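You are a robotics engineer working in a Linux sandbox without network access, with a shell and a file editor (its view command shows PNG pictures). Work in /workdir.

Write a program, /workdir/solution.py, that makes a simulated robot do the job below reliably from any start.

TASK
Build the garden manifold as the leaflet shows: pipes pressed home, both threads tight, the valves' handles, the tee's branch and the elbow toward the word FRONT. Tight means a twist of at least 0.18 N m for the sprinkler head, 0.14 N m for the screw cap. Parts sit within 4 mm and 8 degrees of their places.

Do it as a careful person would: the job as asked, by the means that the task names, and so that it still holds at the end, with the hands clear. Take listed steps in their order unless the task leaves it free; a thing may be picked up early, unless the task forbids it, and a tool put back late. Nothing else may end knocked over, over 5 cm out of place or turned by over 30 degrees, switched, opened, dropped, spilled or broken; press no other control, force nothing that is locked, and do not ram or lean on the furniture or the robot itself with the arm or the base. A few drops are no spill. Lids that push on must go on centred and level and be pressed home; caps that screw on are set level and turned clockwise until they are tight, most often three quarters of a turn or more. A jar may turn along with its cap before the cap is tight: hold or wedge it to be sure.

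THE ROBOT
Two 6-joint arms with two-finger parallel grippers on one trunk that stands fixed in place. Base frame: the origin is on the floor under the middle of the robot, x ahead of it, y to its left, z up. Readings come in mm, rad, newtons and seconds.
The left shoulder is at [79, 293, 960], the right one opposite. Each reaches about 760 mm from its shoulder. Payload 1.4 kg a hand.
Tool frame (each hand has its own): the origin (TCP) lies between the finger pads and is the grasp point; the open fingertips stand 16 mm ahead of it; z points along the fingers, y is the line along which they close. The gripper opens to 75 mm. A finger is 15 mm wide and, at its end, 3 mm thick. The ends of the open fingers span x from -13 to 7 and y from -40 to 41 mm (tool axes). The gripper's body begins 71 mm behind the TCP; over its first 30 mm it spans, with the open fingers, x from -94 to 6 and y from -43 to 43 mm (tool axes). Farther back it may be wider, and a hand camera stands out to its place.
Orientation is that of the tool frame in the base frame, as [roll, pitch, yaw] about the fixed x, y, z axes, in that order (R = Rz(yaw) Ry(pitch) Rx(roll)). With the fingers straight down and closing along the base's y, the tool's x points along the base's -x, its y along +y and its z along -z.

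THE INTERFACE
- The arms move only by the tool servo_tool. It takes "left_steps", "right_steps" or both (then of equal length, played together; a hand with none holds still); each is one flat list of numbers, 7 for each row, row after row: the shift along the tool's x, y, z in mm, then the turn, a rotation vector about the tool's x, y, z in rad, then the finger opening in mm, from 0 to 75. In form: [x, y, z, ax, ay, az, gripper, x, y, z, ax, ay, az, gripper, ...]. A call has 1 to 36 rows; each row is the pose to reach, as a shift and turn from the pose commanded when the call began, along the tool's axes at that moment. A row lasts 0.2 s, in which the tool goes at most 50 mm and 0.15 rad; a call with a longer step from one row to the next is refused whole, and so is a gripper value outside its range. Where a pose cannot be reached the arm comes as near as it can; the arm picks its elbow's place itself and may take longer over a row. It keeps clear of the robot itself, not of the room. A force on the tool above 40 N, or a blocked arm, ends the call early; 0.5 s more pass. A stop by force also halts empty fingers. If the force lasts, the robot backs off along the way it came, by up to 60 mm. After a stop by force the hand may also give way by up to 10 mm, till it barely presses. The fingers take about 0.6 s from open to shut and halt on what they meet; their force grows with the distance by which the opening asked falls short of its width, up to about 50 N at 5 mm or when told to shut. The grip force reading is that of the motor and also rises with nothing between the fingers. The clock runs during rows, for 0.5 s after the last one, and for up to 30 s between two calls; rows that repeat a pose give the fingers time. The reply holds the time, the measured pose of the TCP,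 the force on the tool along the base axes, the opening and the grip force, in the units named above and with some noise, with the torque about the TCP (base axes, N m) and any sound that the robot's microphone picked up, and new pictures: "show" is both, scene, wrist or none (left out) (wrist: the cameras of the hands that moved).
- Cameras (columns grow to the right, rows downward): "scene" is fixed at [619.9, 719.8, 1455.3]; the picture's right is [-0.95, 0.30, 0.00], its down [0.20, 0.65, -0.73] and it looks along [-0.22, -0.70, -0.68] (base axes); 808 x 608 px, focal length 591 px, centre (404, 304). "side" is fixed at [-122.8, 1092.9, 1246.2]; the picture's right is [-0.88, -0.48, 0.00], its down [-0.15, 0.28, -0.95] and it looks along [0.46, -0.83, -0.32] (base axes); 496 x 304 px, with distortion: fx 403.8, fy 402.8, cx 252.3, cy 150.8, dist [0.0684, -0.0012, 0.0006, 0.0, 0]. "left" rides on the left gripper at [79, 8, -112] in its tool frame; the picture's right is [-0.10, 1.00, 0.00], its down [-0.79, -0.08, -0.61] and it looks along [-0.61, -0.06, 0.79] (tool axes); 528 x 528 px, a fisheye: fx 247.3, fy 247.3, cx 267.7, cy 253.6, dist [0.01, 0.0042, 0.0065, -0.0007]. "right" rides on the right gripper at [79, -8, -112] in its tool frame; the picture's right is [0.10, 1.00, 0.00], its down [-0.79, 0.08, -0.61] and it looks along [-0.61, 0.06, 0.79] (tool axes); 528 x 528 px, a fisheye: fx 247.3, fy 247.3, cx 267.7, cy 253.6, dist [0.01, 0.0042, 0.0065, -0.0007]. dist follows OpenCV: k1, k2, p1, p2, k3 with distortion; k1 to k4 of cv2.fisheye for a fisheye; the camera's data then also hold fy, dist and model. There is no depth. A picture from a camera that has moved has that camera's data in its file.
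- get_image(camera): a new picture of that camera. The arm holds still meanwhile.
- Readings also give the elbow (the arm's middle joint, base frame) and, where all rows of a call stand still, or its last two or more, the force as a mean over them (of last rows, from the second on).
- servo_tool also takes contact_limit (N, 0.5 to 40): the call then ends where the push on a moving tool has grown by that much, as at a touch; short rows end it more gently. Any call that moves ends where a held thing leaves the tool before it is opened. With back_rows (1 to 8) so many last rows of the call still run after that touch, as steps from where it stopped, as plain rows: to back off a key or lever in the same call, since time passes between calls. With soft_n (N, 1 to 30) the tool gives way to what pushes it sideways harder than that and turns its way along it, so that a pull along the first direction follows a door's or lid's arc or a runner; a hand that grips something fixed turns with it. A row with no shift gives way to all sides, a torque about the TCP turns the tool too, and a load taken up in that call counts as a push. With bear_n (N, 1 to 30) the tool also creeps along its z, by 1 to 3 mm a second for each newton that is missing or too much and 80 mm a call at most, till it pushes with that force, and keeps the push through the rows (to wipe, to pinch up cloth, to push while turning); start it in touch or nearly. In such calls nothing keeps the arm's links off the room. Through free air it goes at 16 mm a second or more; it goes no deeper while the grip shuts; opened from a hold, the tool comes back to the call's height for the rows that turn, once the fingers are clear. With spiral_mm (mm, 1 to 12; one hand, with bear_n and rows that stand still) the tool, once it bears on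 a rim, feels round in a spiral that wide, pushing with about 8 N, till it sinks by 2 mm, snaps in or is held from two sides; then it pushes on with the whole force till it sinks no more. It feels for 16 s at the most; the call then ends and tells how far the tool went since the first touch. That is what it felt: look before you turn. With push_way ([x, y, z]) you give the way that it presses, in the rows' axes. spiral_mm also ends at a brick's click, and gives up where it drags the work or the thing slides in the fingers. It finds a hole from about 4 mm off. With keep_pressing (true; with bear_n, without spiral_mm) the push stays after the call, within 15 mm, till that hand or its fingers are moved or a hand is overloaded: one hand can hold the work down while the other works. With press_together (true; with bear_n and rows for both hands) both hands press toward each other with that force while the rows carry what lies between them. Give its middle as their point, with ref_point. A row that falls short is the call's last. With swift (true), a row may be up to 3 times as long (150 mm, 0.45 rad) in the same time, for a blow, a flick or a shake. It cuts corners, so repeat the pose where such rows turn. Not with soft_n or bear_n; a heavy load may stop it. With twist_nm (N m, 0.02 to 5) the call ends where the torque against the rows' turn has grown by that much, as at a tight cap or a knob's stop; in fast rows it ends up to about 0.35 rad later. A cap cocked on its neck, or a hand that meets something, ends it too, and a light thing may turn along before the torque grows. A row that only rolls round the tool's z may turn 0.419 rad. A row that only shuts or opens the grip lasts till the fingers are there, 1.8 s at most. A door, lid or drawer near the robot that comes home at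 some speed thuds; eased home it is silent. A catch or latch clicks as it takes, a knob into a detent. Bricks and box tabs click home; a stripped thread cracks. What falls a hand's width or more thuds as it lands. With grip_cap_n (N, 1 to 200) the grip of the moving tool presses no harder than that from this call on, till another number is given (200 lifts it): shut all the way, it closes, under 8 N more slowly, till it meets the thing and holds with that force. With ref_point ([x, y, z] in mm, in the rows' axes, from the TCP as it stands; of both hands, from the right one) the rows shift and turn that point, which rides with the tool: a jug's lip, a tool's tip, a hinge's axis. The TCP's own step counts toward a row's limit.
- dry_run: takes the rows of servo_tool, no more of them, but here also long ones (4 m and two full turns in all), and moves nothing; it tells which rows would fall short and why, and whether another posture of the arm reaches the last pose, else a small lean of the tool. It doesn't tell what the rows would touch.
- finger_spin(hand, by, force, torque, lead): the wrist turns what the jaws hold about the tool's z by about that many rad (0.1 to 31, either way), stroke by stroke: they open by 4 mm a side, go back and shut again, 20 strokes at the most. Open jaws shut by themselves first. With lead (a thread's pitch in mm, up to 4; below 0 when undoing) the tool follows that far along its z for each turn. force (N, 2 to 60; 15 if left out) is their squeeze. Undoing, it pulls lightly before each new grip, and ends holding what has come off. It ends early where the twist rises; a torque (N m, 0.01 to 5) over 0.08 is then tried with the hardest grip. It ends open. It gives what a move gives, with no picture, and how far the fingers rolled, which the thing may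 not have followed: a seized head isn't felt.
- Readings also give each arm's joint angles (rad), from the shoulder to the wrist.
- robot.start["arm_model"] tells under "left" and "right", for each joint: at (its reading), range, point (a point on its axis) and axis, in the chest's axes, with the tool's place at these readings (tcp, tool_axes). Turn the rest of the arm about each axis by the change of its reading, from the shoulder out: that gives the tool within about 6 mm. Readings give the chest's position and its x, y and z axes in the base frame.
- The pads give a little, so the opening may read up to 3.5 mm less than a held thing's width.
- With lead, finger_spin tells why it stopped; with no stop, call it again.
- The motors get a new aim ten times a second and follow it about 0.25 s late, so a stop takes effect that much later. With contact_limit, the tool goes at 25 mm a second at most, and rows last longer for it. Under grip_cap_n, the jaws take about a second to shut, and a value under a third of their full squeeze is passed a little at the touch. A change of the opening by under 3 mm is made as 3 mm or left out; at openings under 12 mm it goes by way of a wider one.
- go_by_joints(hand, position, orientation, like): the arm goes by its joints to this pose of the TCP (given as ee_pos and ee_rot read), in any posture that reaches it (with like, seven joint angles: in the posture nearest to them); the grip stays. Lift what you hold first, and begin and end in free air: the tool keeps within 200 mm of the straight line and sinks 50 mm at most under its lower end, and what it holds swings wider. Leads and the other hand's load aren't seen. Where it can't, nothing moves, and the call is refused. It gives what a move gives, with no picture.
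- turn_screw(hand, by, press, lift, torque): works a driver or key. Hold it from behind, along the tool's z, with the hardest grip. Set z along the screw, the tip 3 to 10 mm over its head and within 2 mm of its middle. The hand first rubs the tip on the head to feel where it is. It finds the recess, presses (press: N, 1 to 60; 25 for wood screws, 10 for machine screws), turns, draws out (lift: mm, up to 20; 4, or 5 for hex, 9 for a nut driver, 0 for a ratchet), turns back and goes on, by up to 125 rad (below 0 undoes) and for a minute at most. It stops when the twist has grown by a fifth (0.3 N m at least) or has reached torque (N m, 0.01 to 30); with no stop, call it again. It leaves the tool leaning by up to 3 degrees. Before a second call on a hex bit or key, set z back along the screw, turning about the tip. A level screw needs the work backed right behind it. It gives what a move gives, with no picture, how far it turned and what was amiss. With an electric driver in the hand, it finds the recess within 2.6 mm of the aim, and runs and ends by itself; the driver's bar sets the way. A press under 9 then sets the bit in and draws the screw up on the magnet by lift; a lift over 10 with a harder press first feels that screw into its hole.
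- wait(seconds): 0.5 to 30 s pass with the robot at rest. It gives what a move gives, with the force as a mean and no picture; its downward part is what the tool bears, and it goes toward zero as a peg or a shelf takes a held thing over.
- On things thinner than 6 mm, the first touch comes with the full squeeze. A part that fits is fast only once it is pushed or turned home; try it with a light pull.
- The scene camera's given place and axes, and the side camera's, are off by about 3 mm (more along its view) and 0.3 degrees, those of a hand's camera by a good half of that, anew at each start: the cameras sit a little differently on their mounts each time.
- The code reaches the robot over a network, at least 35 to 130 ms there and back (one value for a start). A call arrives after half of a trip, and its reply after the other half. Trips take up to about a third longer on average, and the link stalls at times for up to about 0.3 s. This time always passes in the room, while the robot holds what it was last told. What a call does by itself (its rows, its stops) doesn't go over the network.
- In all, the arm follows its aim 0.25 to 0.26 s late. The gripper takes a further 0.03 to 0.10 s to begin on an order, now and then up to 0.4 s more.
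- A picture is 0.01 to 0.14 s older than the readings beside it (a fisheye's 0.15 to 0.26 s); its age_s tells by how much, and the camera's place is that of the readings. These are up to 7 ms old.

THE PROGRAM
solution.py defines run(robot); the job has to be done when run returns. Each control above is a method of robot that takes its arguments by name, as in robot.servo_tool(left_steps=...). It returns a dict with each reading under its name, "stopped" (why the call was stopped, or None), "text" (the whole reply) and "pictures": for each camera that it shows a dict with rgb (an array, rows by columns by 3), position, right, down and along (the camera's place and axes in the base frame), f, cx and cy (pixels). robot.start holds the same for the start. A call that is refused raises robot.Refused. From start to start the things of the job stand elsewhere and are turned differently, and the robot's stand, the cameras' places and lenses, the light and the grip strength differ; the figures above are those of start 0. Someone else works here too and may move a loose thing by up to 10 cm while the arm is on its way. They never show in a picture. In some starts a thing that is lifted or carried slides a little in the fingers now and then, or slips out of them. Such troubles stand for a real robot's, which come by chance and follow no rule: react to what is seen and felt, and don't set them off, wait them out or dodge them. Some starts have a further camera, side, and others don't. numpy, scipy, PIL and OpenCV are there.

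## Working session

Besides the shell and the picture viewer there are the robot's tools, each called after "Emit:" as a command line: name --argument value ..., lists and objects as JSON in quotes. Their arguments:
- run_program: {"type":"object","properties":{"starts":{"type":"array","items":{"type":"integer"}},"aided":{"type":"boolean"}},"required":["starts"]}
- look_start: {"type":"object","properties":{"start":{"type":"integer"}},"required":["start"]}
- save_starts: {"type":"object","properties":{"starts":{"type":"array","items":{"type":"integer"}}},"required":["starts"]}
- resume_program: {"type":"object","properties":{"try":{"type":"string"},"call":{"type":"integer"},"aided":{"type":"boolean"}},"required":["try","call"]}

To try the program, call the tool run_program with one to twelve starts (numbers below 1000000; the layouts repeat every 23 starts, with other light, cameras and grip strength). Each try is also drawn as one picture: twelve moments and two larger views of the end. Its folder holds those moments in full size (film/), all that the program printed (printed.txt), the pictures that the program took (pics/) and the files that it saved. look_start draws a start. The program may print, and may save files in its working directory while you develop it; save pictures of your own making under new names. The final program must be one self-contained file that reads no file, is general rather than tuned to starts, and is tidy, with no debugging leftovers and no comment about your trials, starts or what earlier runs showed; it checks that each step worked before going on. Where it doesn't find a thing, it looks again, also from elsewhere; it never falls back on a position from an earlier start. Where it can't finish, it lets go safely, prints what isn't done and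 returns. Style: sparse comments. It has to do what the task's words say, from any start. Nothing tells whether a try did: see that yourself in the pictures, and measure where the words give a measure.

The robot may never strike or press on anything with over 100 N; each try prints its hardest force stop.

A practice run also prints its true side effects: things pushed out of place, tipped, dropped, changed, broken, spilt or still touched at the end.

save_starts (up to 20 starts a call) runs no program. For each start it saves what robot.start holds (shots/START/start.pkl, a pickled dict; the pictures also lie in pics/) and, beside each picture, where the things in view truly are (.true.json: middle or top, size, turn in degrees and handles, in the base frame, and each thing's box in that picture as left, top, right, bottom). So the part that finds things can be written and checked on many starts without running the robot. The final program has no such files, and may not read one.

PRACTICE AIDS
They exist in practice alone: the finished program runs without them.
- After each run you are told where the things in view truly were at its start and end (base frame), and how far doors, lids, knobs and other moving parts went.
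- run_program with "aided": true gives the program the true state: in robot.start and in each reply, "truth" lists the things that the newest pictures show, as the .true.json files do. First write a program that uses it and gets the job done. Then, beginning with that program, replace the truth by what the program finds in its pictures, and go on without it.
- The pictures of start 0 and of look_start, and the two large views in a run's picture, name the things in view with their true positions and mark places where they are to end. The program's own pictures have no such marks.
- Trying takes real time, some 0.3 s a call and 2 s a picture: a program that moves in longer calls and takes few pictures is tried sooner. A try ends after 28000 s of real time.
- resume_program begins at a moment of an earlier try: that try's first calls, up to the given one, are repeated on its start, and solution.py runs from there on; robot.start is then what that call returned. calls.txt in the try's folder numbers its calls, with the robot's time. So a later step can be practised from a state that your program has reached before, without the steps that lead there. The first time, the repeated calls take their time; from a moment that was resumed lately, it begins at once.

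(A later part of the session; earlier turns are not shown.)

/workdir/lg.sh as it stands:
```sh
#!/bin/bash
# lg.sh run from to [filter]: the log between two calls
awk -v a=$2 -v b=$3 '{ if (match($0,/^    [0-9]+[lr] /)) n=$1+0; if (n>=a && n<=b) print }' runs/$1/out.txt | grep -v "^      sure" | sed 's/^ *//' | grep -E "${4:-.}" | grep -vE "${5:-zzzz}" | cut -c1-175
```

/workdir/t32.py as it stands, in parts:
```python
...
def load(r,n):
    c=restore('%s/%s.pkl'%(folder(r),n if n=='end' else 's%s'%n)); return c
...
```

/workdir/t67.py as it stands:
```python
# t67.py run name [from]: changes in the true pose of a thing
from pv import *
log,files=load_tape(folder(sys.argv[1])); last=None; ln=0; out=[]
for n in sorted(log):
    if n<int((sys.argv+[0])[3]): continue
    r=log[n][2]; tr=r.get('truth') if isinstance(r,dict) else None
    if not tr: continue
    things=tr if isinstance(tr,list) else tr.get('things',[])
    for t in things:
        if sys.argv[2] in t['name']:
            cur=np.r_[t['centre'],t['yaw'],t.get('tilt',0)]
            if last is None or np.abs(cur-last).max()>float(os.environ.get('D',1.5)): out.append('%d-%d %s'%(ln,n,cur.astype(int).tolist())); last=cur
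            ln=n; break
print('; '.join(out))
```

```bash
cd /workdir && cat src/l_paths.py src/i_clear.py; cat t32.py; cat > t82.py <<'E'
from pv import *
import re
for d in sorted(glob.glob('runs/03[3457]_*'))+sorted(glob.glob('runs/029_*')):
    try: log=pickle.load(open(d+'/tape.pkl','rb'))
    except Exception: continue
    for n in sorted(log):
        r=log[n][2]
        if isinstance(r,dict) and r.get('stopped') and 'left the tool' in r['stopped']:
            h='left' if 'left hand' in r['stopped'] else 'right'
            p0=next(log[k][2] for k in range(n-1,0,-1) if isinstance(log[k][2],dict) and h+'_ee_pos' in log[k][2] and log[k][0]!='dry_run')
            def tr(k): return {i:t for i,t in enumerate(log[k][2].get('truth') or [])}
            print(d[5:],n,h[0],r['stopped'][11:18],'of',len(log[n][1][h+'_steps'])//7,'from',np.round(p0[h+'_ee_pos']),'at',np.round(r[h+'_ee_pos']),r.get('heard'))
E
python t82.py
```

```text
# ---------------------------------------------------------------- ways through the room

LEVERS = np.array([500, 500, 420, 240, 170, 90])


def bearing(arm, point):
    x, y, _ = point - shoulder(arm.hand)
    return np.arctan2(y, x)


def room(arm, q, local, obstacles):
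    """Clearance of the arm and of the balls on the tool at these joint angles."""
    return np.minimum(clearance(carried(arm.true_pose(q, 0), local), obstacles),
                      clearance(arm_balls(arm.hand, q), obstacles))


def path_to(arm, goal, local, obstacles, edge):
    """A short clear path of joint angles to the goal; given the table's edge, it keeps low and beyond that."""
    nodes = [arm.q, goal] + [q - [0, lift, 0, 0, 0, 0] for q in (arm.q, goal) for lift in (0.1, 0.25)]
    for T in arm.true_pose(np.array(nodes), 0):
        heading = bearing(arm, T[:3, 3])
        outward = turn(2, heading)[:3, 0]
        stops = [shifted(T @ pose([0, 0, -back]), rise * UP) for back in (0, 45) for rise in (5, 50, 100, 160, 230)]
        stops += [pose(shoulder(arm.hand) + 400 * outward + rise * UP) @ leaning(heading, 0.6) for rise in (0, 70, 140)]
        for stop in stops:
            q, margin = arm.joints(shifted(stop, -np.arange(0, 200, 20)[:, None] * outward))
            nodes += list(q[margin > 0.04][:1])
    for wanted in (16, 7, 3):
        path = shortest_path(arm, np.array(nodes), local, obstacles, edge, wanted)
        if path is not None:
            return path
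        for end in nodes[:2]:
            strays = end + np.random.default_rng(wanted).normal(size=(80, 6)) * 6 * wanted ** 0.7 / LEVERS
            strays = strays[arm.joints(arm.true_pose(strays, 0))[1] > 0.04]
            nodes += list(strays[np.argsort(-room(arm, strays, local, obstacles), kind='stable')[:12]])
    raise NoWay('no clear way for the %s arm' % arm.hand)


def shortest_path(arm, nodes, local, obstacles, edge, wanted):
    """From the first node to the second; near its ends the path may be as tight as they are."""
    stops, spare = arm.true_pose(nodes, 0)[:, :3, 3], room(arm, nodes, local, obstacles)
    lengths, tried = norm((nodes[:, None] - nodes) * LEVERS), set()
    falls = (stops[:, 0] < edge) + ((stops[:, 2] - TABLE_Z) / 250) ** 2 if edge else np.zeros(len(nodes))
    costs = (lengths + 30) * (1 + falls[:, None] + falls)
    blocked = spare < min(wanted, spare[:2].min() - 1.5)
    costs[blocked] = costs[:, blocked] = np.inf
    while len(tried) < 1600:
        total, before = dijkstra(costs, indices=1, return_predecessors=True)
        if np.isinf(total[0]):
            return None
        route = [0]
        while route[-1] != 1:
            route.append(before[route[-1]])
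        untried = [(i, j) for i, j in zip(route, route[1:]) if (i, j) not in tried]
        if not untried:
            return nodes[route[1:]]
        for i, j in untried:
            q = np.linspace(nodes[i], nodes[j], int(lengths[i, j] / 14) + 3)[1:]
            beyond = np.maximum(norm(arm.true_pose(q, 0)[:, None, :3, 3] - stops[:2]) - 75, 0)
            gaps = room(arm, q, local, obstacles)
            clear = (gaps >= np.minimum((spare[:2] - 1.5 + 0.2 * beyond).min(1), wanted)).all()
            risk = 2 * np.mean(np.exp(-np.maximum(gaps, -10) / 5))
            costs[i, j] = costs[j, i] = costs[i, j] * (1 + risk) if clear else np.inf
            tried |= {(i, j), (j, i)}


# ---------------------------------------------------------------- keeping clear of things

FAR = 25.0
FINGER_SKIN = np.vstack([skin[(skin[:, 2] > low) & (skin[:, 2] <= high)] for spacing, low, high in ((6, -15, 20), (9, -62, -15))
                         for skin in [Shape(sum((block(piece, ROBOT) for piece in FINGER), [])).skin(spacing)]])
PALM = [(x, y, -84, 17) for x in (-80, -56, -32, -8) for y in (-36, -12, 12, 36)]
WRIST = [(-44, 0, z, 36) for z in (-115, -145, -175)]
UPPER_ARM_BALLS = [(0, 0, UPPER_ARM * s, 45) for s in (0.75, 1)]
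FOREARM_BALLS = [(-60 * s, 0, 245 * s, 45) for s in (0.25, 0.5, 0.75, 1)]
MOTOR = [(25, 0, -45, 35), (58, 0, -70, 37), (84, 0, -70, 37)]
CAMERA = [(79, 0, -116, 26), (50, 0, -120, 22), (20, 0, -120, 22)]


def balls(points, radius=0.0):
    return np.c_[points, np.full(len(points), radius)]


def finger_balls(gap):
    finger = FINGER_SKIN + [0, gap / 2, 0]
    return balls(np.vstack([finger, finger * [1, -1, 1]]))


def hand_balls(gap):
    return np.vstack([finger_balls(gap), PALM, WRIST, CAMERA])


def carried(T, local):
    """Balls (x, y, z, radius) given in a frame, at each pose of that frame."""
    points = apply(T, local[:, :3])
    return np.concatenate([points, np.broadcast_to(local[:, 3:], points.shape[:-1] + (1,))], -1)


def arm_balls(hand, q):
    frames = links(hand, q)[1:4]
    return np.concatenate([carried(T, np.array(local)) for T, local in zip(frames, (UPPER_ARM_BALLS, FOREARM_BALLS, MOTOR))], -2)


def clearance(sets, bodies, floor=TABLE_Z):
    """For each set of balls, the least distance to the bodies and the table, up to FAR."""
    points, radii = sets[..., :3].reshape(-1, 3), sets[..., 3].ravel()
    gaps = np.minimum(points[:, 2] - radii - floor, FAR)
    low, high = points.min(0, initial=np.inf), points.max(0, initial=-np.inf)
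    for body in bodies:
        centre, half = body.centre, np.abs(body.T[:3, :3]) @ body.shape.half + FAR
        if (centre + half + 45 > low).all() and (centre - half - 45 < high).all():
            near = np.flatnonzero(points[:, 2] - radii < centre[2] + half[2])
            near = near[(np.abs(points[near] - centre) < half + radii[near, None]).all(1)]
            distance = body.shape.distances(apply(inverse(body.T), points[near])).min(1) - radii[near]
            gaps[near] = np.minimum(gaps[near], distance)
    return gaps.reshape(sets.shape[:-1]).min(-1, initial=FAR)


def surroundings(left, right):
    """Room kept for what stands behind and beside the two boards, and for the robot's trunk."""
    x, left, right = (left[0] + right[0]) / 2, left[1], right[1]
    behind = block([(x + dx, y, TABLE_Z + z) for dx, z in ((140, 0), (230, 260), (400, 260), (400, 0))
                    for y in (right + 130, left - 110)], UNKNOWN)
    beside = block([(x + dx, right - dy, TABLE_Z + z) for dy, z in ((192, 0), (230, 75), (400, 75), (400, 0))
                    for dx in (-60, 200)], UNKNOWN)
    zones = [behind, beside, box((x + 100, x + 400), (left + 125, left + 400), (TABLE_Z, TABLE_Z + 350), UNKNOWN),
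             box((-100, 125), (-400, 400), (0, 1020), UNKNOWN), box((-100, 80), (-70, 70), (0, 1500), UNKNOWN)]
    return [Body('surroundings', Shape(zone), np.eye(4)) for zone in zones]
from pv import *
from t8 import describe
def load(r,n):
    c=restore('%s/%s.pkl'%(folder(r),n if n=='end' else 's%s'%n)); return c
if __name__=='__main__':
    c=load(*sys.argv[1:3]); g=c.open_goals()[0]; print(g.name,g.seat()[:3,3].round(),c.table.round())
    for p in c.parts:
        if p.name==g.name and p in c.world.bodies and not isinstance(p.holder,Body):
            grips,kind=Grips(p),kind_of(p.name); end=Station(c,grips,shifted(g.seat(),g.drop*UP)@SPINS,g.depth-g.drop+20,1.0); a=end.best.copy(); end.checked()
            print(p.centre.round(),p.T[:3,2].round(2),'end',np.isfinite(a).sum(1),np.isfinite(end.best).sum(1),end.best.min(1))
            for k in np.flatnonzero(np.isfinite(a).any(0))[::3]: T=grips.tools[k]; print('   ',T[:3,3].round(),'tilt %.0f'%np.degrees(np.arccos(-T[2,2])),'up' if T[2,0]>0 else 'dn',a[:,k].round(1),end.best[:,k].round(1))
            t=time.time(); cost,route=plan(c,p,g); print(cost,describe(c,route),time.time()-t)
033_start135 576 l row 10  of 26 from [436. 359. 808.] at [ 462.  349. 1033.] thud
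034_start162 398 r row 5 ( of 19 from [ 560. -363.  794.] at [ 565. -285.  866.] None
034_start162 510 l row 3 ( of 3 from [514. 228. 928.] at [514. 215. 929.] None
034_start164 539 l row 3 ( of 3 from [526. 175. 929.] at [524. 164. 926.] None
034_start172 500 r row 4 ( of 18 from [ 609. -419.  800.] at [ 618. -373.  865.] None
034_start173 1159 r row 6 ( of 29 from [ 269. -447. 1029.] at [ 343. -497.  983.] thud
034_start177 1325 l row 7 ( of 7 from [414. 116. 740.] at [415. 117. 769.] None
035_start184 411 r row 4 ( of 20 from [ 607. -258.  814.] at [ 621. -228.  869.] None
035_start191 338 l row 4 ( of 21 from [ 505. -213.  839.] at [ 516. -212.  912.] None
037_start210 847 l row 5 ( of 23 from [411. 299. 806.] at [438. 212. 883.] None
037_start214 938 r row 7 ( of 7 from [ 415. -289.  766.] at [ 414. -289.  796.] None
037_start215 1099 r row 14  of 26 from [ 466. -288.  791.] at [373.  -2. 970.] thud, thud, thud, thud
037_start223 312 l row 6 ( of 30 from [518. 407. 782.] at [502. 391. 868.] None
029_start103 408 r row 7 ( of 7 from [ 611. -363.  799.] at [ 609. -362.  827.] None
029_start110 456 r row 1 ( of 1 from [ 430. -306.  745.] at [ 431. -306.  745.] None
029_start114 345 l row 7 ( of 21 from [356. -58. 760.] at [432.  48. 844.] None
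029_start114 763 r row 5 ( of 24 from [ 467. -391.  788.] at [ 501. -278.  857.] None
029_start92 686 l row 9 ( of 19 from [434. 352. 807.] at [493. 318. 967.] thud
029_start97 630 r row 1 ( of 1 from [ 291. -142.  738.] at [ 290. -144.  738.] None
```

```bash
cd /workdir && ./lg.sh 037_start210 911 1090 "search|find|raised|TROUBLE|>" | cut -c1-220 | head -70; python - <<'E'
import pickle
log=pickle.load(open('runs/037_start210/tape.pkl','rb'))
last=None
for n in sorted(log):
    r=log[n][2]
    if n>835 and isinstance(r,dict) and r.get('truth'):
        s=[(t['centre'],t['tilt']) for t in r['truth'] if 'stub' in t['name']]
        if s!=last: print(n,s); last=s
E
```

```text
>install #911 t=2034 == stub pipe
>seek #911 t=2034 
>search 911 ['stub pipe'] [[305.0, 77.0], [575.0, 347.0]]
find stub (479 255)45
find stub (479 255)41
searched 12s 918 missing [] stub (479 255 731)(1.0 -0.0 -0.0)
(raised: no way to bring the stub pipe to its place)
>recover #918 t=2067 
>find_header #919 t=2088 
>inspect #920 t=2094 
>seek #923 t=2113 
>search 923 ['stub pipe'] [[305.0, 77.0], [575.0, 347.0]]
find stub (467 218)2
find stub (467 216)2
searched 13s 930 missing ['stub pipe'] 
>search 930 ['stub pipe'] [[307.0, -546.0], [635.0, -186.0]]
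find stub (321 -195)-10
find stub (446 -180)-2
find stub (475 -372)-1
find stub (467 -384)0
searched 27s 942 missing ['stub pipe'] 
>search 942 ['stub pipe'] [[307.0, -186.0], [635.0, 175.0]]
find stub (455 18)-8
find stub (456 19)-8
searched 20s 952 missing ['stub pipe'] 
>search 952 ['stub pipe'] [[307.0, 175.0], [635.0, 535.0]]
find stub (466 213)-5
find stub (467 213)-1
searched 17s 960 missing ['stub pipe'] 
(raised: the stub pipe was not found)
!!TROUBLE seek 960 the stub pipe was not found
>recover #960 t=2323 
>find_header #961 t=2334 
>inspect #962 t=2340 
>seek #965 t=2358 
>search 965 ['stub pipe'] [[305.0, 77.0], [575.0, 347.0]]
find stub (478 254)47
find stub (479 254)42
searched 11s 972 missing [] stub (479 254 731)(1.0 -0.0 -0.0)
(raised: no way to bring the stub pipe to its place)
>recover #972 t=2393 
>find_header #973 t=2413 
>inspect #974 t=2418 
>seek #977 t=2437 
>search 977 ['stub pipe'] [[305.0, 77.0], [575.0, 347.0]]
find stub (466 212)1
find stub (467 212)2
searched 13s 984 missing ['stub pipe'] 
>search 984 ['stub pipe'] [[307.0, -546.0], [635.0, -186.0]]
find stub (365 -290)-12
find stub (486 -393)-9
find stub (482 -381)12
searched 22s 994 missing [] stub (482 -381 730)(0.8 0.5 -0.2)
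(raised: no way to bring the stub pipe to its place)
>recover #994 t=2525 
>find_header #996 t=2549 
>inspect #997 t=2554 
>seek #1000 t=2574 
>search 1000 ['stub pipe'] [[305.0, 77.0], [575.0, 347.0]]
find stub (466 212)5
find stub (467 212)4
searched 15s 1007 missing ['stub pipe'] 
>search 1007 ['stub pipe'] [[307.0, -546.0], [635.0, -186.0]]
find stub (373 -194)-18
find stub (446 -178)-8
find stub (446 -176)-6
searched 21s 1017 missing ['stub pipe'] 
>search 1017 ['stub pipe'] [[307.0, -186.0], [635.0, 175.0]]
find stub (458 13)-11
find stub (488 21)-8
836 [([379.0, 360.0, 760.0], 0)]
845 [([378.0, 360.0, 760.0], 0)]
861 [([377.0, 359.0, 760.0], 0)]
891 [([378.0, 359.0, 789.0], 0)]
893 [([519.0, 14.0, 955.0], 4)]
897 [([515.0, 11.0, 945.0], 3)]
899 [([515.0, 11.0, 939.0], 2)]
900 [([515.0, 11.0, 938.0], 2)]
901 [([515.0, 10.0, 931.0], 2)]
902 [([516.0, 10.0, 914.0], 2)]
905 [([517.0, 10.0, 913.0], 1)]
907 [([518.0, 10.0, 912.0], 2)]
909 [([516.0, 11.0, 912.0], 0)]
1143 [([516.0, 10.0, 912.0], 1)]
1146 [([516.0, 11.0, 912.0], 0)]
```

View /workdir/runs/037_start210/film.png

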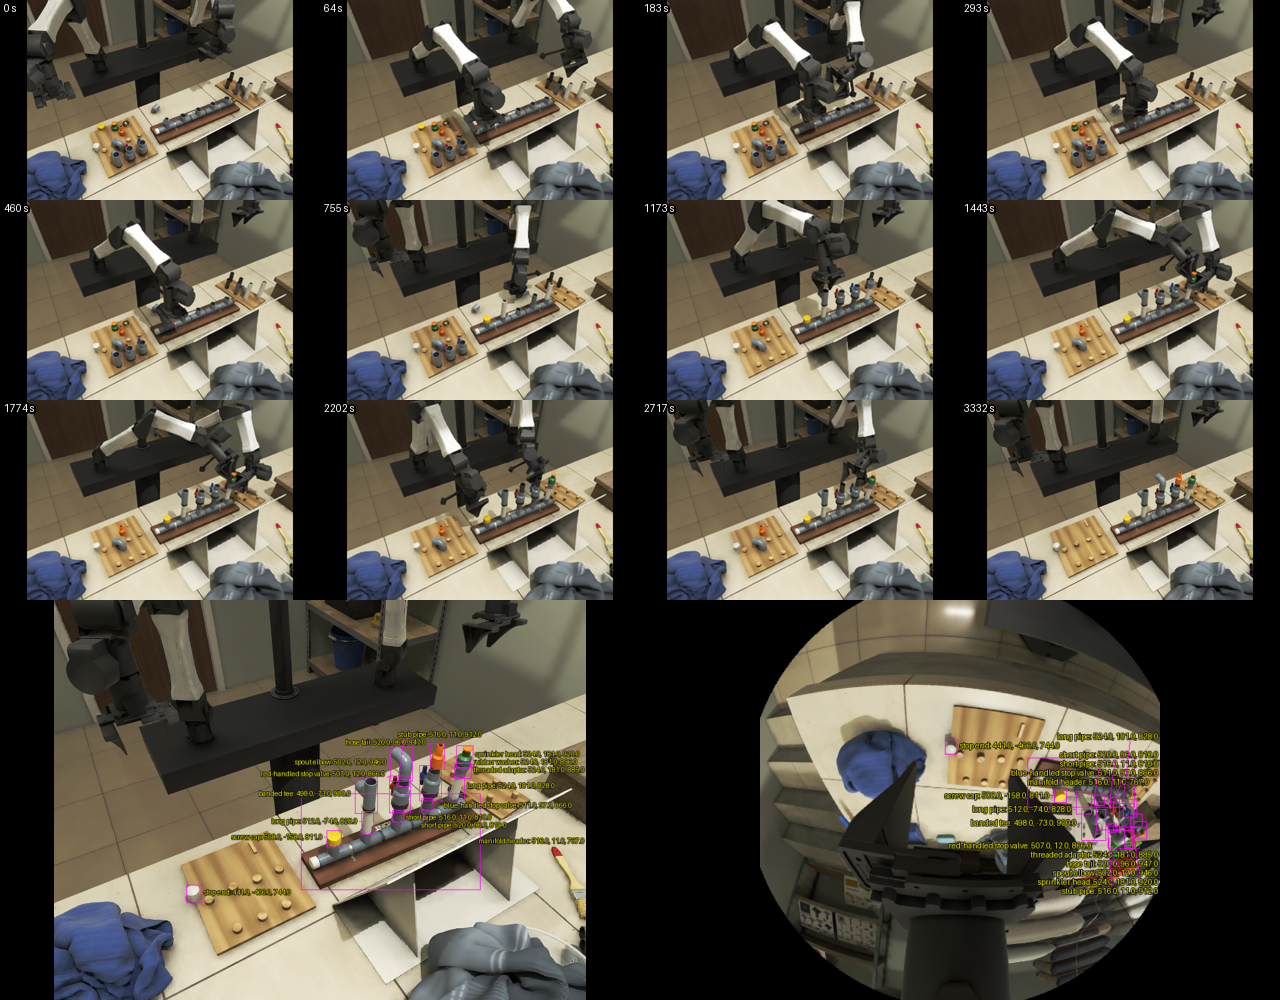

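```bash
cd /workdir && cat src/j_grips.py src/n_routes.py; cat t49.py; python pv.py 037_start210 916,917,918 2 130 267 230
```

```text
# ---------------------------------------------------------------- ways to hold and to rest each part

ROUND, PLAY = 24, 16.0
EVERY_SPIN = tuple(range(0, 360, 15))
STRAYS = pose(np.array([(x, 0, z) for x in (-2.0, 2.0) for z in (-2.0, 2.5)]))


def zone(height, width, cost=0.0, spins=(0,), depths=(0, 7), x=0.0, y=0.0):
    return pose([x, y, height]), width, cost, spins, [(0, 0, depth) for depth in depths]


def pipe_zones(*heights):
    return [zone(height, 2 * PIPE, 0.004 * height, depths=(0, 7.5)) for height in heights]


VALVE_ZONES = [zone(70.5, 2 * FITTING, 0.1, EVERY_SPIN, (3, 7)), zone(42, 37, 0.2, (90, 270), (5,)),
               zone(42, 37, 0.5, (60, 75, 105, 120, 240, 255, 285, 300), (5,))]
# each part's number of turns that look alike, and where the pads may take it
HOLDS = {
    'long pipe': (ROUND, pipe_zones(50, 68, 85, 100)),
    'short pipe': (ROUND, pipe_zones(44, 54, 66)),
    'stub pipe': (ROUND, pipe_zones(42, 50)),
    'blue valve': (1, VALVE_ZONES),
    'red valve': (1, VALVE_ZONES),
    'tee': (1, [zone(42, 2 * FITTING, 0, (90, 270), (0,)), zone(66, 2 * FITTING, 0.15, EVERY_SPIN, (3,)),
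                zone(66, 2 * FITTING, 0.4, (0, 180), (8,)), zone(12, 2 * FITTING, 0.6, (0, 180), (8,))]),
    'elbow': (1, [zone(24, 2 * FITTING, 0, (90, 270)), zone(13, 2 * FITTING, 0.3, (0, 180), (4, 7)),
                  zone(28, 53.2, 0.6, (0, 180), (0, 4), y=-13.2)]),
    'adaptor': (6, [zone(28, 31, 0, (90,)), zone(11, 2 * FITTING, 0.5, (0, 15, 30, 45), (7,)),
                    zone(41, 19.4, 0.8, (0, 15, 30, 45), (10,))]),
    'hose tail': (ROUND, [zone(16, 2 * FITTING), zone(43, 14.2, 0.8, depths=(10,))]),
    'sprinkler head': (ROUND, [zone(10, 31.8, depths=(6, 9)), zone(14, 31.8, 0.3, depths=(6, 9))]),
    'screw cap': (ROUND, [zone(10, 31.2, depths=(6, 9)), zone(5, 31.2, 0.8, depths=(9,))]),
    'stop end': (ROUND, [zone(15, 2 * FITTING, depths=(2, 7)), zone(8, 2 * FITTING, 0.8, depths=(7,))]),
    'washer': (ROUND, []),
    'header': (1, [zone(62, 2 * FITTING, 0, EVERY_SPIN[::2], (4,), x=OUTLETS[0])]),
}


REVERSIBLE = ('long pipe', 'short pipe', 'stub pipe', 'washer')
# how a part may come to lie (lean, and turn about its axis): steady ways, in which it may be set down, and others
STANDING, LYING, UPSIDE_DOWN = (0, 0), (90, 0), (180, 0)
VALVE_RESTS = [STANDING, (93, 15), (93, 165)], [UPSIDE_DOWN, (90, -90)]
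RESTS = {
    'long pipe': ([STANDING, LYING], []),
    'short pipe': ([STANDING, LYING], []),
    'stub pipe': ([STANDING, LYING], []),
    'blue valve': VALVE_RESTS,
    'red valve': VALVE_RESTS,
    'tee': ([STANDING, LYING, (90, 180)], [UPSIDE_DOWN]),
    'elbow': ([LYING, (90, 180)], [STANDING, (15, 90)]),
    'adaptor': ([STANDING, (85, 0)], [(112, 0), UPSIDE_DOWN]),
    'hose tail': ([STANDING, LYING], [(104, 0), UPSIDE_DOWN]),
    'sprinkler head': ([STANDING, (101, 0)], [(25, 0), (163, 0)]),
    'screw cap': ([STANDING, LYING], [(28, 0), (152, 0), UPSIDE_DOWN]),
    'stop end': ([STANDING, LYING], [(25, 0), UPSIDE_DOWN]),
    'washer': ([STANDING], []),
}


def resting(name, ways):
    """The part's poses on a level top at height 0, with its middle over the origin."""
    shape, poses = SHAPES[name], []
    for lean, spin in ways:
        T = turn(1, lean * DEG) @ turn(2, spin * DEG)
        poses.append(shifted(T, -np.r_[apply(T, shape.centre)[:2], apply(T, shape.points)[:, 2].min()]))
    return np.array(poses)


def wall_grips():
    """One finger goes into the washer's hole, down to its underside; taken across, the washer would squash."""
    tilts = np.arange(0, 61, 7.5) * DEG
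    tips = pose(np.outer(np.interp(tilts, (0, 0.5, 0.8), (0.4, 4.5, 6.4)), (1, 0, 0)) + 15 * UP)
    grips = np.vstack([leaning(spin, tilts) @ inverse(tips) for spin in (0, np.pi)])
    return shifted(grips, [0, 12.3, 0] - apply(grips, FINGER[0][:4])[..., 2:].min(1) * UP)


class Kind:
    """All grips that suit a part, as tool poses in its frame."""

    def __init__(self, name):
        self.shape, (order, zones) = SHAPES[name], HOLDS[name]
        self.round, self.alike = order == ROUND, turn(2, np.arange(order) * 2 * np.pi / order)
        if name in REVERSIBLE:
            self.alike = np.vstack([self.alike, self.alike @ pose(2 * self.shape.centre[2] * UP) @ turn(1, np.pi)])
        self.skin = balls(self.shape.skin(7))
        itself, tilts = [Body(name, self.shape, np.eye(4))], np.arange(-150, 151, 7.5) * DEG
        grips = list(wall_grips()) if name == 'washer' else []
        widths, costs = [4.3] * len(grips), [0.0] * len(grips)
        for frame, width, cost, spins, touches in zones:
            for spin, touch in product(spins, touches):
                G = frame @ leaning(spin * DEG, tilts) @ inverse(pose(touch))
                shut = clearance(carried(G, hand_balls(width + 3)), itself, -np.inf)
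                wide = clearance(carried(G @ pose([0, 0, -12]), hand_balls(width + PLAY)), itself, -np.inf)
                palm = clearance(carried(G, np.array(PALM + CAMERA)), itself, -np.inf)
                # a finger that is a little off must not shut on a wider stretch of the part
                astray = clearance(carried(G[:, None] @ STRAYS, finger_balls(width)), itself, -np.inf).min(1)
                good = (shut > 1) & (wide > 2) & (palm > 5)
                grips += list(G[good])
                widths += [width] * good.sum()
                costs += list(cost + 0.02 * touch[2] - 0.4 * np.clip(astray[good] + 0.3, -2.5, 0))
        self.grips, self.widths, self.costs = np.array(grips), np.array(widths), np.array(costs)

    def squared(self, T):
        """T with a round part turned about its axis so that its y axis lies level."""
        across = np.cross(UP, T[:3, 2])
        if not self.round or norm(across) < 0.15:
            return T
        return pose(T[:3, 3], np.column_stack([np.cross(unit(across), T[:3, 2]), unit(across), T[:3, 2]]))


kind_of = lru_cache(None)(Kind)


# ---------------------------------------------------------------- routes of a part from hand to hand

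BACK, LIFT, HOVER, HOP = 32.0, 30.0, 20.0, 1.5
SPINS = turn(2, np.radians(EVERY_SPIN))
NOTCH = 7.5 * DEG
NOTCHES = turn(2, np.arange(48) * NOTCH)
TIPS = np.vstack([balls([FINGER[0][0], FINGER[0][1], FINGER[1][2]]), PALM, CAMERA])
ROOTS = finger_balls(0)[:, 2] < -25


class Grips:
    """The grips to choose from; the last may be one that a hand has already."""

    def __init__(self, part):
        kind, self.part = kind_of(part.name), part
        self.tools, self.widths, self.costs = kind.grips, kind.widths, kind.costs
        self.slack = np.full(len(self.costs), 1.5 * (part.name == 'washer'))
        if isinstance(part.holder, Arm):
            self.tools = np.vstack([self.tools, [inverse(part.T) @ part.holder.T]])
            self.widths, self.costs = np.r_[self.widths, part.holder.gap + 1], np.r_[self.costs, np.inf]
            self.slack = np.r_[self.slack, self.slack[0] + 1]


class Station:
    """A place for a part, with the cost of holding it there by each arm, in each pose, with each grip."""

    def __init__(self, cell, grips, poses, lift=LIFT, work=0.0, extra=0.0, tilts=(0, 81)):
        self.cell, self.grips, self.poses, self.lift, self.work, self.extra = cell, grips, poses, lift, work, extra
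        self.cost = np.full((2, len(poses), len(grips.tools)), np.inf, np.float32)
        self.play = np.zeros(self.cost.shape, np.int8)
        up = np.swapaxes(poses[:, 2] @ grips.tools, 0, 1)
        lowest = (up[..., :3] @ TIPS[:, :3].T - TIPS[:, 3]).min(-1) + up[..., 3]
        tilt = np.arccos(np.clip(-up[..., 2], -1, 1))
        fair = (lowest > TABLE_Z - 2) & (np.abs(up[..., 1]) < 0.75) & (tilt < tilts[1] * DEG)
        tools, costs, tilt = self.tool(*np.nonzero(fair)), np.broadcast_to(grips.costs, fair.shape)[fair], tilt[fair] - tilts[0] * DEG
        edge_on = 2.5 * np.maximum(tilt - 0.45, 0) ** 2 * (grips.part.name == 'washer')
        for cost, arm in zip(self.cost, cell.arms):
            q, margins = arm.joints(np.array([tools, tools @ pose([0, 0, -BACK]), shifted(tools, lift * UP)]))
            margin, reach = margins.min(0) + 0.04 * np.isinf(costs), norm(tools[:, :2, 3] - shoulder(arm.hand)[:2])
            cost[fair] = np.where(margin > 0.06, 0.04 / np.maximum(margin, 0.06) + 0.1 * q[0, :, 4] ** 2 + 0.04 * q[0, :, 5] ** 2
                                  + (0.3 + 0.5 * work) * tilt ** 2 + 0.5 * tools[:, 2, 1] ** 2
                                  + (0.2 + 0.8 * work) * (reach / 600) ** 4 + edge_on, np.inf)
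            for T in (T for failed, T in cell.failed if failed is arm):
                cost[fair] += np.exp(-(norm(tools[:, :3, 3] - T[:3, 3]) / 25) ** 2 - ((tools - T)[:, :3, :3] ** 2).sum((1, 2)) / 0.2)
        self.best = self.cost.min(1)

    def tool(self, k, grip):
        return self.poses[k] @ self.grips.tools[grip]

    def charge(self, cost):
        self.cost += cost
        self.best = self.cost.min(1)

    def check(self, side, k, grip):
        """Adds the cost of tight room to one choice; returns whether that had been done before."""
        if self.play[side, k, grip]:
            return True
        arm, tool, width = self.cell.arms[side], self.tool(k, grip), self.grips.widths[grip]
        obstacles = self.cell.obstacles(self.grips.part)
        backed = tool @ pose(np.outer([0, -0.2, -0.5, -1], BACK * UP))
        raised = shifted(tool, np.outer([0.5, 1], self.lift * UP))
        q = arm.joints(np.vstack([backed, raised]))[0]
        body = room(arm, q, np.array(PALM + WRIST + CAMERA), obstacles).min() - 3
        shut, wide = (clearance(carried(shifted(tool, -UP), finger_balls(width + play)), obstacles) for play in (0, PLAY))
        lifted = clearance(carried(raised, finger_balls(width)), obstacles).min() + 2
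        options = [(np.inf, PLAY)]
        for play, cost in ((PLAY, 0.0), (PLAY / 2, 0.4)):
            fingers = carried(backed, finger_balls(width + play))
            tips, roots = (clearance(fingers[:, chosen], obstacles).min() for chosen in (~ROOTS, ROOTS))
            tips, roots = min(tips, lifted) + 1.5 * self.grips.slack[grip], min(roots, body) + 1.5 * self.grips.slack[grip]
            if min(tips, roots) > 0.5 and shut > min(wide - 0.5, 0.5):
                options.append((cost + 0.8 * np.exp(-tips / 3) + 1.2 * np.exp(-roots / 5), play))
        cost, self.play[side, k, grip] = min(options)
        self.cost[side, k, grip] += cost
        self.best[side, grip] = self.cost[side, :, grip].min()
        return False

    def checked(self):
        for choice in zip(*np.nonzero(np.isfinite(self.cost))):
            self.check(*choice)
        return self.cost + self.grips.costs

    def choose(self, side, grip):
        return side, self.cost[side, :, grip].argmin(), grip


def cheapest(stations):
    """The least cost of holding a part in one and the same way at all these stations, and that way."""
    while True:
        costs = sum(station.cost for station in stations) + stations[0].grips.costs
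        choice = np.unravel_index(costs.argmin(), costs.shape)
        if np.isinf(costs[choice]) or all([station.check(*choice) for station in stations]):
            return costs[choice], choice


def widest_sweep(costs):
    """The worth of the best clockwise run through neighbouring poses, and its arm, first pose, grip and steps."""
    gain = np.where(np.isinf(costs), -np.inf, np.exp(-0.4 * costs))
    sums = np.cumsum([np.roll(gain, steps, 1) for steps in range(21)], 0)[2:]
    steps, side, k, grip = np.unravel_index(sums.argmax(), sums.shape)
    return sums.max(), (side, k, grip, steps + 2)


def steadied_sweep(turns, holds):
    """The same where one arm has to hold the part below meanwhile, and that arm's choice."""
    free, holding, options = turns.checked(), holds.checked(), [(-np.inf, None, None)]
    hand = hand_balls(turns.grips.widths.max() + PLAY)
    for side, k, grip in zip(*np.nonzero(np.isfinite(holding))):
        holder, arm, fair = holds.cell.arms[side], holds.cell.arms[1 - side], np.isfinite(free[1 - side])
        if fair.any():
            bulk = holder.bulk(holder.joints(holds.tool(k, grip))[0], holds.grips.widths[grip])
            q, costs = arm.joints(turns.tool(*np.nonzero(fair)))[0], np.full(free.shape, np.inf)
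            gaps = np.minimum(room(arm, q, hand, bulk[-1:]), room(arm, q, hand, bulk[:-1]) - 7 - 2 * min(len(holds.cell.failed), 5))
            costs[1 - side][fair] = free[1 - side][fair] + np.where(gaps > 3, np.exp(-np.abs(gaps) / 6), np.inf)
            worth, sweep = widest_sweep(costs)
            options.append((worth * np.exp(-0.3 * holding[side, k, grip]), sweep, (side, k, grip)))
    return max(options, key=lambda option: option[0])


def start_station(cell, grips):
    kind = kind_of(grips.part.name)
    return Station(cell, grips, kind.squared(grips.part.T) @ kind.alike)


def resting_stations(cell, grips):
    """Stations on the free spots of the table."""
    name, stations = grips.part.name, []
    kind, ways, obstacles = kind_of(name), RESTS[name][0], cell.obstacles(grips.part)
    for spot, (way, T) in product(cell.spots, zip(ways, resting(name, ways))):
        steady = way == STANDING or HOLDS[name][0] == 1
        yaws = np.arange(0, 360 / (HOLDS[name][0] if way == STANDING else 1 + (name in REVERSIBLE)), 30)
        poses = shifted(turn(2, yaws * DEG) @ T, spot)
        gaps = clearance(carried(poses, kind.skin), obstacles, -np.inf)
        for U in poses[(gaps > 20) & (apply(poses, kind.skin[:, :3])[..., 0].min(1) > cell.table[0, 0] + 22)]:
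            stations.append(Station(cell, grips, U @ kind.alike, extra=HOP + 0.8 * (not steady)))
    return stations


def plan(cell, part, goal):
    """The cheapest route to the goal: its cost, and for each station on it the arm, the pose and the grip."""
    grips, holder = Grips(part), part.holder
    if part.name == 'washer':
        end, level = (Station(cell, grips, goal.over_mouth(1, 0, lean), HOVER, 0.3) for lean in (HOOK, RELEASE))
        end.charge(level.cost / 2)
    else:
        end = Station(cell, grips, goal.seat() @ SPINS, goal.depth + HOVER, 1.0)
    if HOLDS[part.name][0] == 1:
        end.charge(np.array([0.7 * (spin > 0) + 0.5 * abs(wrap(spin * DEG)) for spin in EVERY_SPIN])[:, None]
                   * (1 + 2 * (part.name == 'elbow')))
    start = None if holder else start_station(cell, grips)
    rests = None
    for _ in range(4000):
        togo, via = end.best, np.full(end.best.shape, -1)
        if rests:
            there = np.array([rest.best for rest in rests])
            for _ in range(3):
                onward = (there + grips.costs + togo).min((1, 2)) + [rest.extra for rest in rests]
                through = there + onward[:, None, None]
                via, togo = np.where(through.min(0) < togo, through.argmin(0), via), np.minimum(through.min(0), togo)
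        route, station = [], start
        choice = (cell.arms.index(holder), len(grips.costs) - 1) if holder else None
        cost = togo[choice] if holder else (start.best + grips.costs + togo).min()
        if rests is None and cost > HOP + 1.2:
            rests = resting_stations(cell, grips)
            continue
        while station is not end and np.isfinite(cost):
            if station:
                choice = np.unravel_index((station.best + grips.costs + togo).argmin(), togo.shape)
                route.append((station, station.choose(*choice)))
            station = end if via[choice] < 0 else rests[via[choice]]
            route.append((station, station.choose(*choice)))
        if all([station.check(*choice) for station, choice in route]):
            return cost, route
    return np.inf, []
# t49.py run snapshot: why a route is (not) found for the open goal
from t32 import *
def why(c,p,g):
    grips=Grips(p); print(p.name,p.centre.round(),'axis',p.T[:3,2].round(2),'x',p.T[:3,0].round(2),'held',p.holder and getattr(p.holder,'hand',1))
    if not p.holder:
        st=start_station(c,grips); a=np.isfinite(st.cost).sum((1,2)); b=st.checked(); print(' start reach',a,'clear',np.isfinite(b).sum((1,2)),'best',b.min((1,2)))
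        for side,k,gi in sorted(zip(*np.nonzero(np.isfinite(b))),key=lambda x:b[x])[:6]:
            T=st.tool(k,gi); print('    ','LR'[side],grips.tools[gi][:3,3].round(),'tilt %.0f'%np.degrees(np.arccos(-T[2,2])),'%.1f'%b[side,k,gi])
    t=time.time(); cost,route=plan(c,p,g); print(' route %.1f'%cost,describe(c,route),'%.1fs'%(time.time()-t))
if __name__=='__main__':
    c=load(*sys.argv[1:3]); g=c.open_goals()[0]; print(g.name,g.seat()[:3,3].round(),c.table.round().tolist(),len(c.spots))
    for p in c.parts:
        if p.name==g.name and p in c.world.bodies and not isinstance(p.holder,Body): why(c,p,g)
    for d in c.decoys:
        p=next(p for p in c.parts if p.name==d.name and p not in c.world.bodies); c.world.put(p,d.T,spread(1,1)); why(c,p,g); c.world.forget(p)
```

View /workdir/v/a.png

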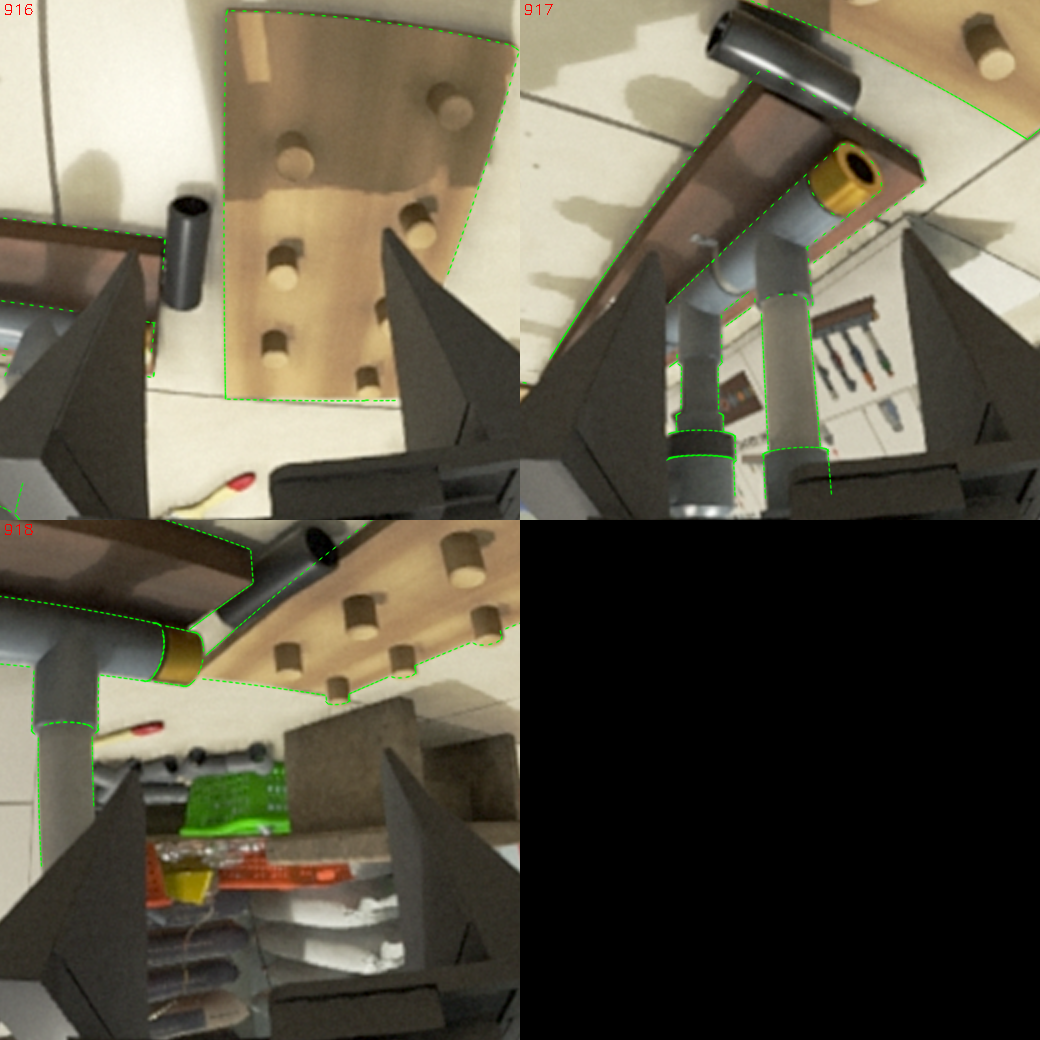

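```bash
cd /workdir && grep -n "== washer" runs/037_start228/out.txt; ./lg.sh 037_start228 415 456 | cut -c1-170;  D=0.9 python t67.py 037_start228 washer 420 | cut -c1-900
```

```text
526:>install #410 t=1005 == washer
415r touch<grab g20.0 F(-4 1 14) Tz0.01
416r touch<relax g20.0 F(-1 -1 6) Tz0.04
417r touch<grab g20.0 F(-2 -0 6) Tz0.03
418r pinch<grasp g3.1 F(-0 0 3) Tz0.04
419r pinch<grasp g3.1 F(-2 -0 4) Tz0.01
420r _go2<take g3.1 F(-1 -0 -1) Tz-0.02
421r watch<take g3.1 F(1 0 -1) Tz-0.02 hand(5.2 12.8 17.6) s66 T(0.3 1.4 2.0) t3 y-77.0
>hook_on #421 t=1028 
422r travel<hook_on g3.1 F(-2 -2 -1) Tz-0.02 miss(-2.1 -0.6 18.5) lean19.3 hand(5.3 12.9 17.6) s48 T(-2.6 -0.3 1.7) t19 y22.0 |62 T(0.9 0.9 0.3) t0 y-84.0
423l travel<stand_by g74.6 F(0 -1 -1) Tz0.00 miss(-2.1 -0.6 18.5) lean19.3
standby 1.1s dist 339 angle 91
424r watch<review g3.1 F(-2 -2 -0) Tz0.00 miss(-2.2 -0.2 18.6) lean19.5 hand(5.4 13.0 17.8) s49 T(-2.6 0.4 1.6) t20 y23.0 |61 T(0.9 1.2 0.3) t0 y-84.0
425l second_look<watch g74.6 F(0 0 -1) Tz0.00 miss(-2.5 -0.9 19.0) lean19.4 hand(5.8 12.9 17.1) s80 T(-2.2 1.0 1.2) t20 y23.0 |0 T(1.0 1.1 0.4) t0 y-84.0
426r _go2<hook_on g3.1 F(0 1 0) Tz0.02 miss(-1.5 0.9 13.3) lean19.6 hand(5.8 12.9 17.0) s50 T(-2.0 0.3 0.9) t20 y22.0 |60 T(1.2 1.2 0.4) t0 y-84.0
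427l second_look<hook_on g74.6 F(-1 0 -1) Tz0.01 miss(-1.5 0.9 13.3) lean19.6 hand(5.8 12.9 17.1) s73 T(-2.1 0.2 1.0) t20 y23.0 |0 T(1.2 1.1 0.4) t0 y-84.0
428r _go2<close_in g3.1 F(0 0 1) Tz0.02 miss(-2.2 -0.1 6.0) lean19.5 hand(5.8 12.9 17.1) s46 T(-2.3 1.3 1.4) t20 y22.0 |48 T(1.2 1.2 0.4) t0 y-84.0
429r _go2<close_in g3.1 F(-2 -1 -0) Tz0.03 miss(-3.4 0.4 5.5) lean19.3 hand(5.8 12.9 17.1) s46 T(-2.2 0.8 0.8) t20 y22.0 |53 T(1.2 1.2 0.4) t0 y-84.0
430r _go2<close_in g3.1 F(-1 -1 -2) Tz-0.03 miss(-2.7 0.5 6.3) lean19.3 hand(5.8 12.9 17.1) s46 T(-1.8 0.8 1.0) t20 y22.0 |50 T(1.2 1.3 0.4) t0 y-84.0
431r touch<hook_on g3.1 F(-0 1 1) Tz-0.02 miss(-1.6 2.2 2.7) lean19.4
>seat_washer #431 t=1052 
432r touch<seat_washer g3.1 F(-3 -1 2) Tz0.00 miss(3.7 -0.7 2.6) lean19.8
433r touch<seat_washer g3.1 F(-3 -2 4) Tz0.02 miss(3.5 -0.5 1.8) lean19.7
434r touch<seat_washer g3.1 F(-2 -1 1) Tz0.01 miss(3.9 -1.3 -0.4) lean8.6
435r touch<relax g3.1 F(-0 -0 -1) Tz0.02 miss(4.5 -1.8 0.6) lean8.6
436r seat_washer<install g11.2 F(-0 -1 -0) Tz0.03 miss(4.4 -1.8 0.5) lean8.6
437r seat_washer<install g0.0 F(-0 -0 -1) Tz0.03 miss(4.4 -1.7 0.6) lean8.6
438r seat_washer<install g0.0 F(-0 -1 0) Tz0.00 miss(4.4 -1.7 0.6) lean8.6
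439r touch<seat_washer g0.0 F(0 -0 1) Tz-0.05 miss(7.4 0.5 -0.8) lean9.0
440r _go2<seat_washer g0.0 F(-1 -0 -1) Tz-0.03 miss(8.9 1.5 16.0) lean9.1
>leave #440 t=1063 
441r touch<relax g0.0 F(-1 -1 -2) Tz-0.05 miss(8.6 1.9 17.3) lean9.1
442r let_go<leave g16.1 F(0 0 1) Tz-0.01 miss(-0.2 -0.0 -13.7) lean0.8
443r _go2<let_go g16.1 F(2 2 0) Tz0.00 miss(-0.1 -0.1 -13.8) lean0.7 s8 T(2.0 0.7 9.1) t41 y27.0 |36 T(1.0 1.5 0.4) t0 y-84.0
444l second_look<leave g74.6 F(0 -0 0) Tz0.03 miss(-0.1 -0.1 -13.8) lean0.7 s0 T(2.0 0.6 9.1) t41 y27.0 |0 T(0.9 1.4 0.4) t0 y-84.0
fitted washer False sure -10 miss (-0.1 -0.1 -13.8) askew -0.0  T(2.0 0.6 9.1) t41 y27.0 |  T(0.9 1.4 0.4) t0 y-84.0
(raised: the washer is not seen in its place)
!!TROUBLE leave 444 the washer is not seen in its place
>recover #444 t=1068 
445r recover<install g45.0 F(1 1 1) Tz0.01 miss(-0.1 -0.1 -13.8) lean0.7
446l travel<park g74.6 F(1 -1 0) Tz0.02 miss(-0.1 -0.1 -13.8) lean0.7
447r travel<park g45.0 F(2 0 1) Tz-0.05 miss(-0.1 -0.1 -13.8) lean0.7
>find_header #447 t=1077 
448l travel<try_view g74.6 F(-1 2 -0) Tz-0.01
>inspect #448 t=1082 
449l travel<try_view g74.6 F(1 -0 1) Tz0.01 miss(-0.0 0.0 -13.9) lean0.5 s17 T(1.5 -0.1 9.6) t41 y27.0 |43 T(0.4 0.9 0.5) t0 y-84.0
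450l travel<try_view g74.6 F(-3 1 -1) Tz-0.03 miss(-0.0 -0.0 -14.1) lean0.5 s17 T(1.5 0.2 9.9) t41 y27.0 |57 T(0.2 1.1 0.6) t0 y-84.0
fitted washer False sure -3 miss (-0.0 -0.0 -14.1) askew -0.0  T(1.5 0.2 9.9) t41 y27.0 |  T(0.2 1.1 0.6) t0 y-84.0
fitted adaptor True sure 39 miss (-0.2 -0.1 -22.5) askew 0.0  T(-1.2 0.3 0.5) t0 y141.0 |  T(0.2 1.1 0.6) t0 y-84.0
>inspect #450 t=1092 
451l travel<try_view g74.6 F(1 -0 0) Tz0.03 miss(-0.1 0.1 -13.8) lean0.6 s14 T(1.7 0.2 9.5) t41 y27.0 |44 T(0.6 1.4 0.6) t0 y-84.0
452l travel<try_view g74.6 F(-1 2 -2) Tz-0.02 miss(-0.1 0.0 -14.0) lean0.5 s17 T(1.8 0.3 9.7) t41 y27.0 |56 T(0.5 1.2 0.6) t0 y-84.0
fitted washer False sure -4 miss (-0.1 0.0 -14.0) askew 0.0  T(1.8 0.3 9.7) t41 y27.0 |  T(0.5 1.2 0.6) t0 y-84.0
fitted adaptor True sure 40 miss (-0.3 -0.1 -22.5) askew 0.0  T(-1.1 0.4 0.5) t0 y141.0 |  T(0.5 1.2 0.6) t0 y-84.0
>seek #452 t=1099 
>search 452 ['washer'] [[299.0, -9.0], [569.0, 261.0]]
453l travel<try_view g74.6 F(-0 0 1) Tz0.01
454l travel<try_view g74.6 F(-1 -1 2) Tz0.00
455l travel<try_view g74.6 F(-0 0 1) Tz-0.01
456l travel<try_view g74.6 F(-0 0 0) Tz-0.06
find washe(438 89)3
0-420 [325, -352, 768, -77, 4]; 420-421 [325, -352, 768, -77, 3]; 421-422 [428, 125, 930, 22, 19]; 422-423 [428, 126, 930, 23, 20]; 425-426 [429, 127, 924, 22, 20]; 426-427 [429, 127, 924, 23, 20]; 427-428 [428, 127, 917, 22, 20]; 428-429 [427, 127, 916, 22, 20]; 429-430 [428, 127, 917, 22, 20]; 430-431 [429, 129, 914, 22, 20]; 431-432 [434, 127, 914, 22, 20]; 433-434 [434, 126, 912, 20, 10]; 434-435 [435, 126, 912, 20, 10]; 435-436 [435, 126, 905, 27, 41]; 815-816 [435, 126, 906, 27, 41]; 816-817 [435, 126, 905, 27, 41]
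```

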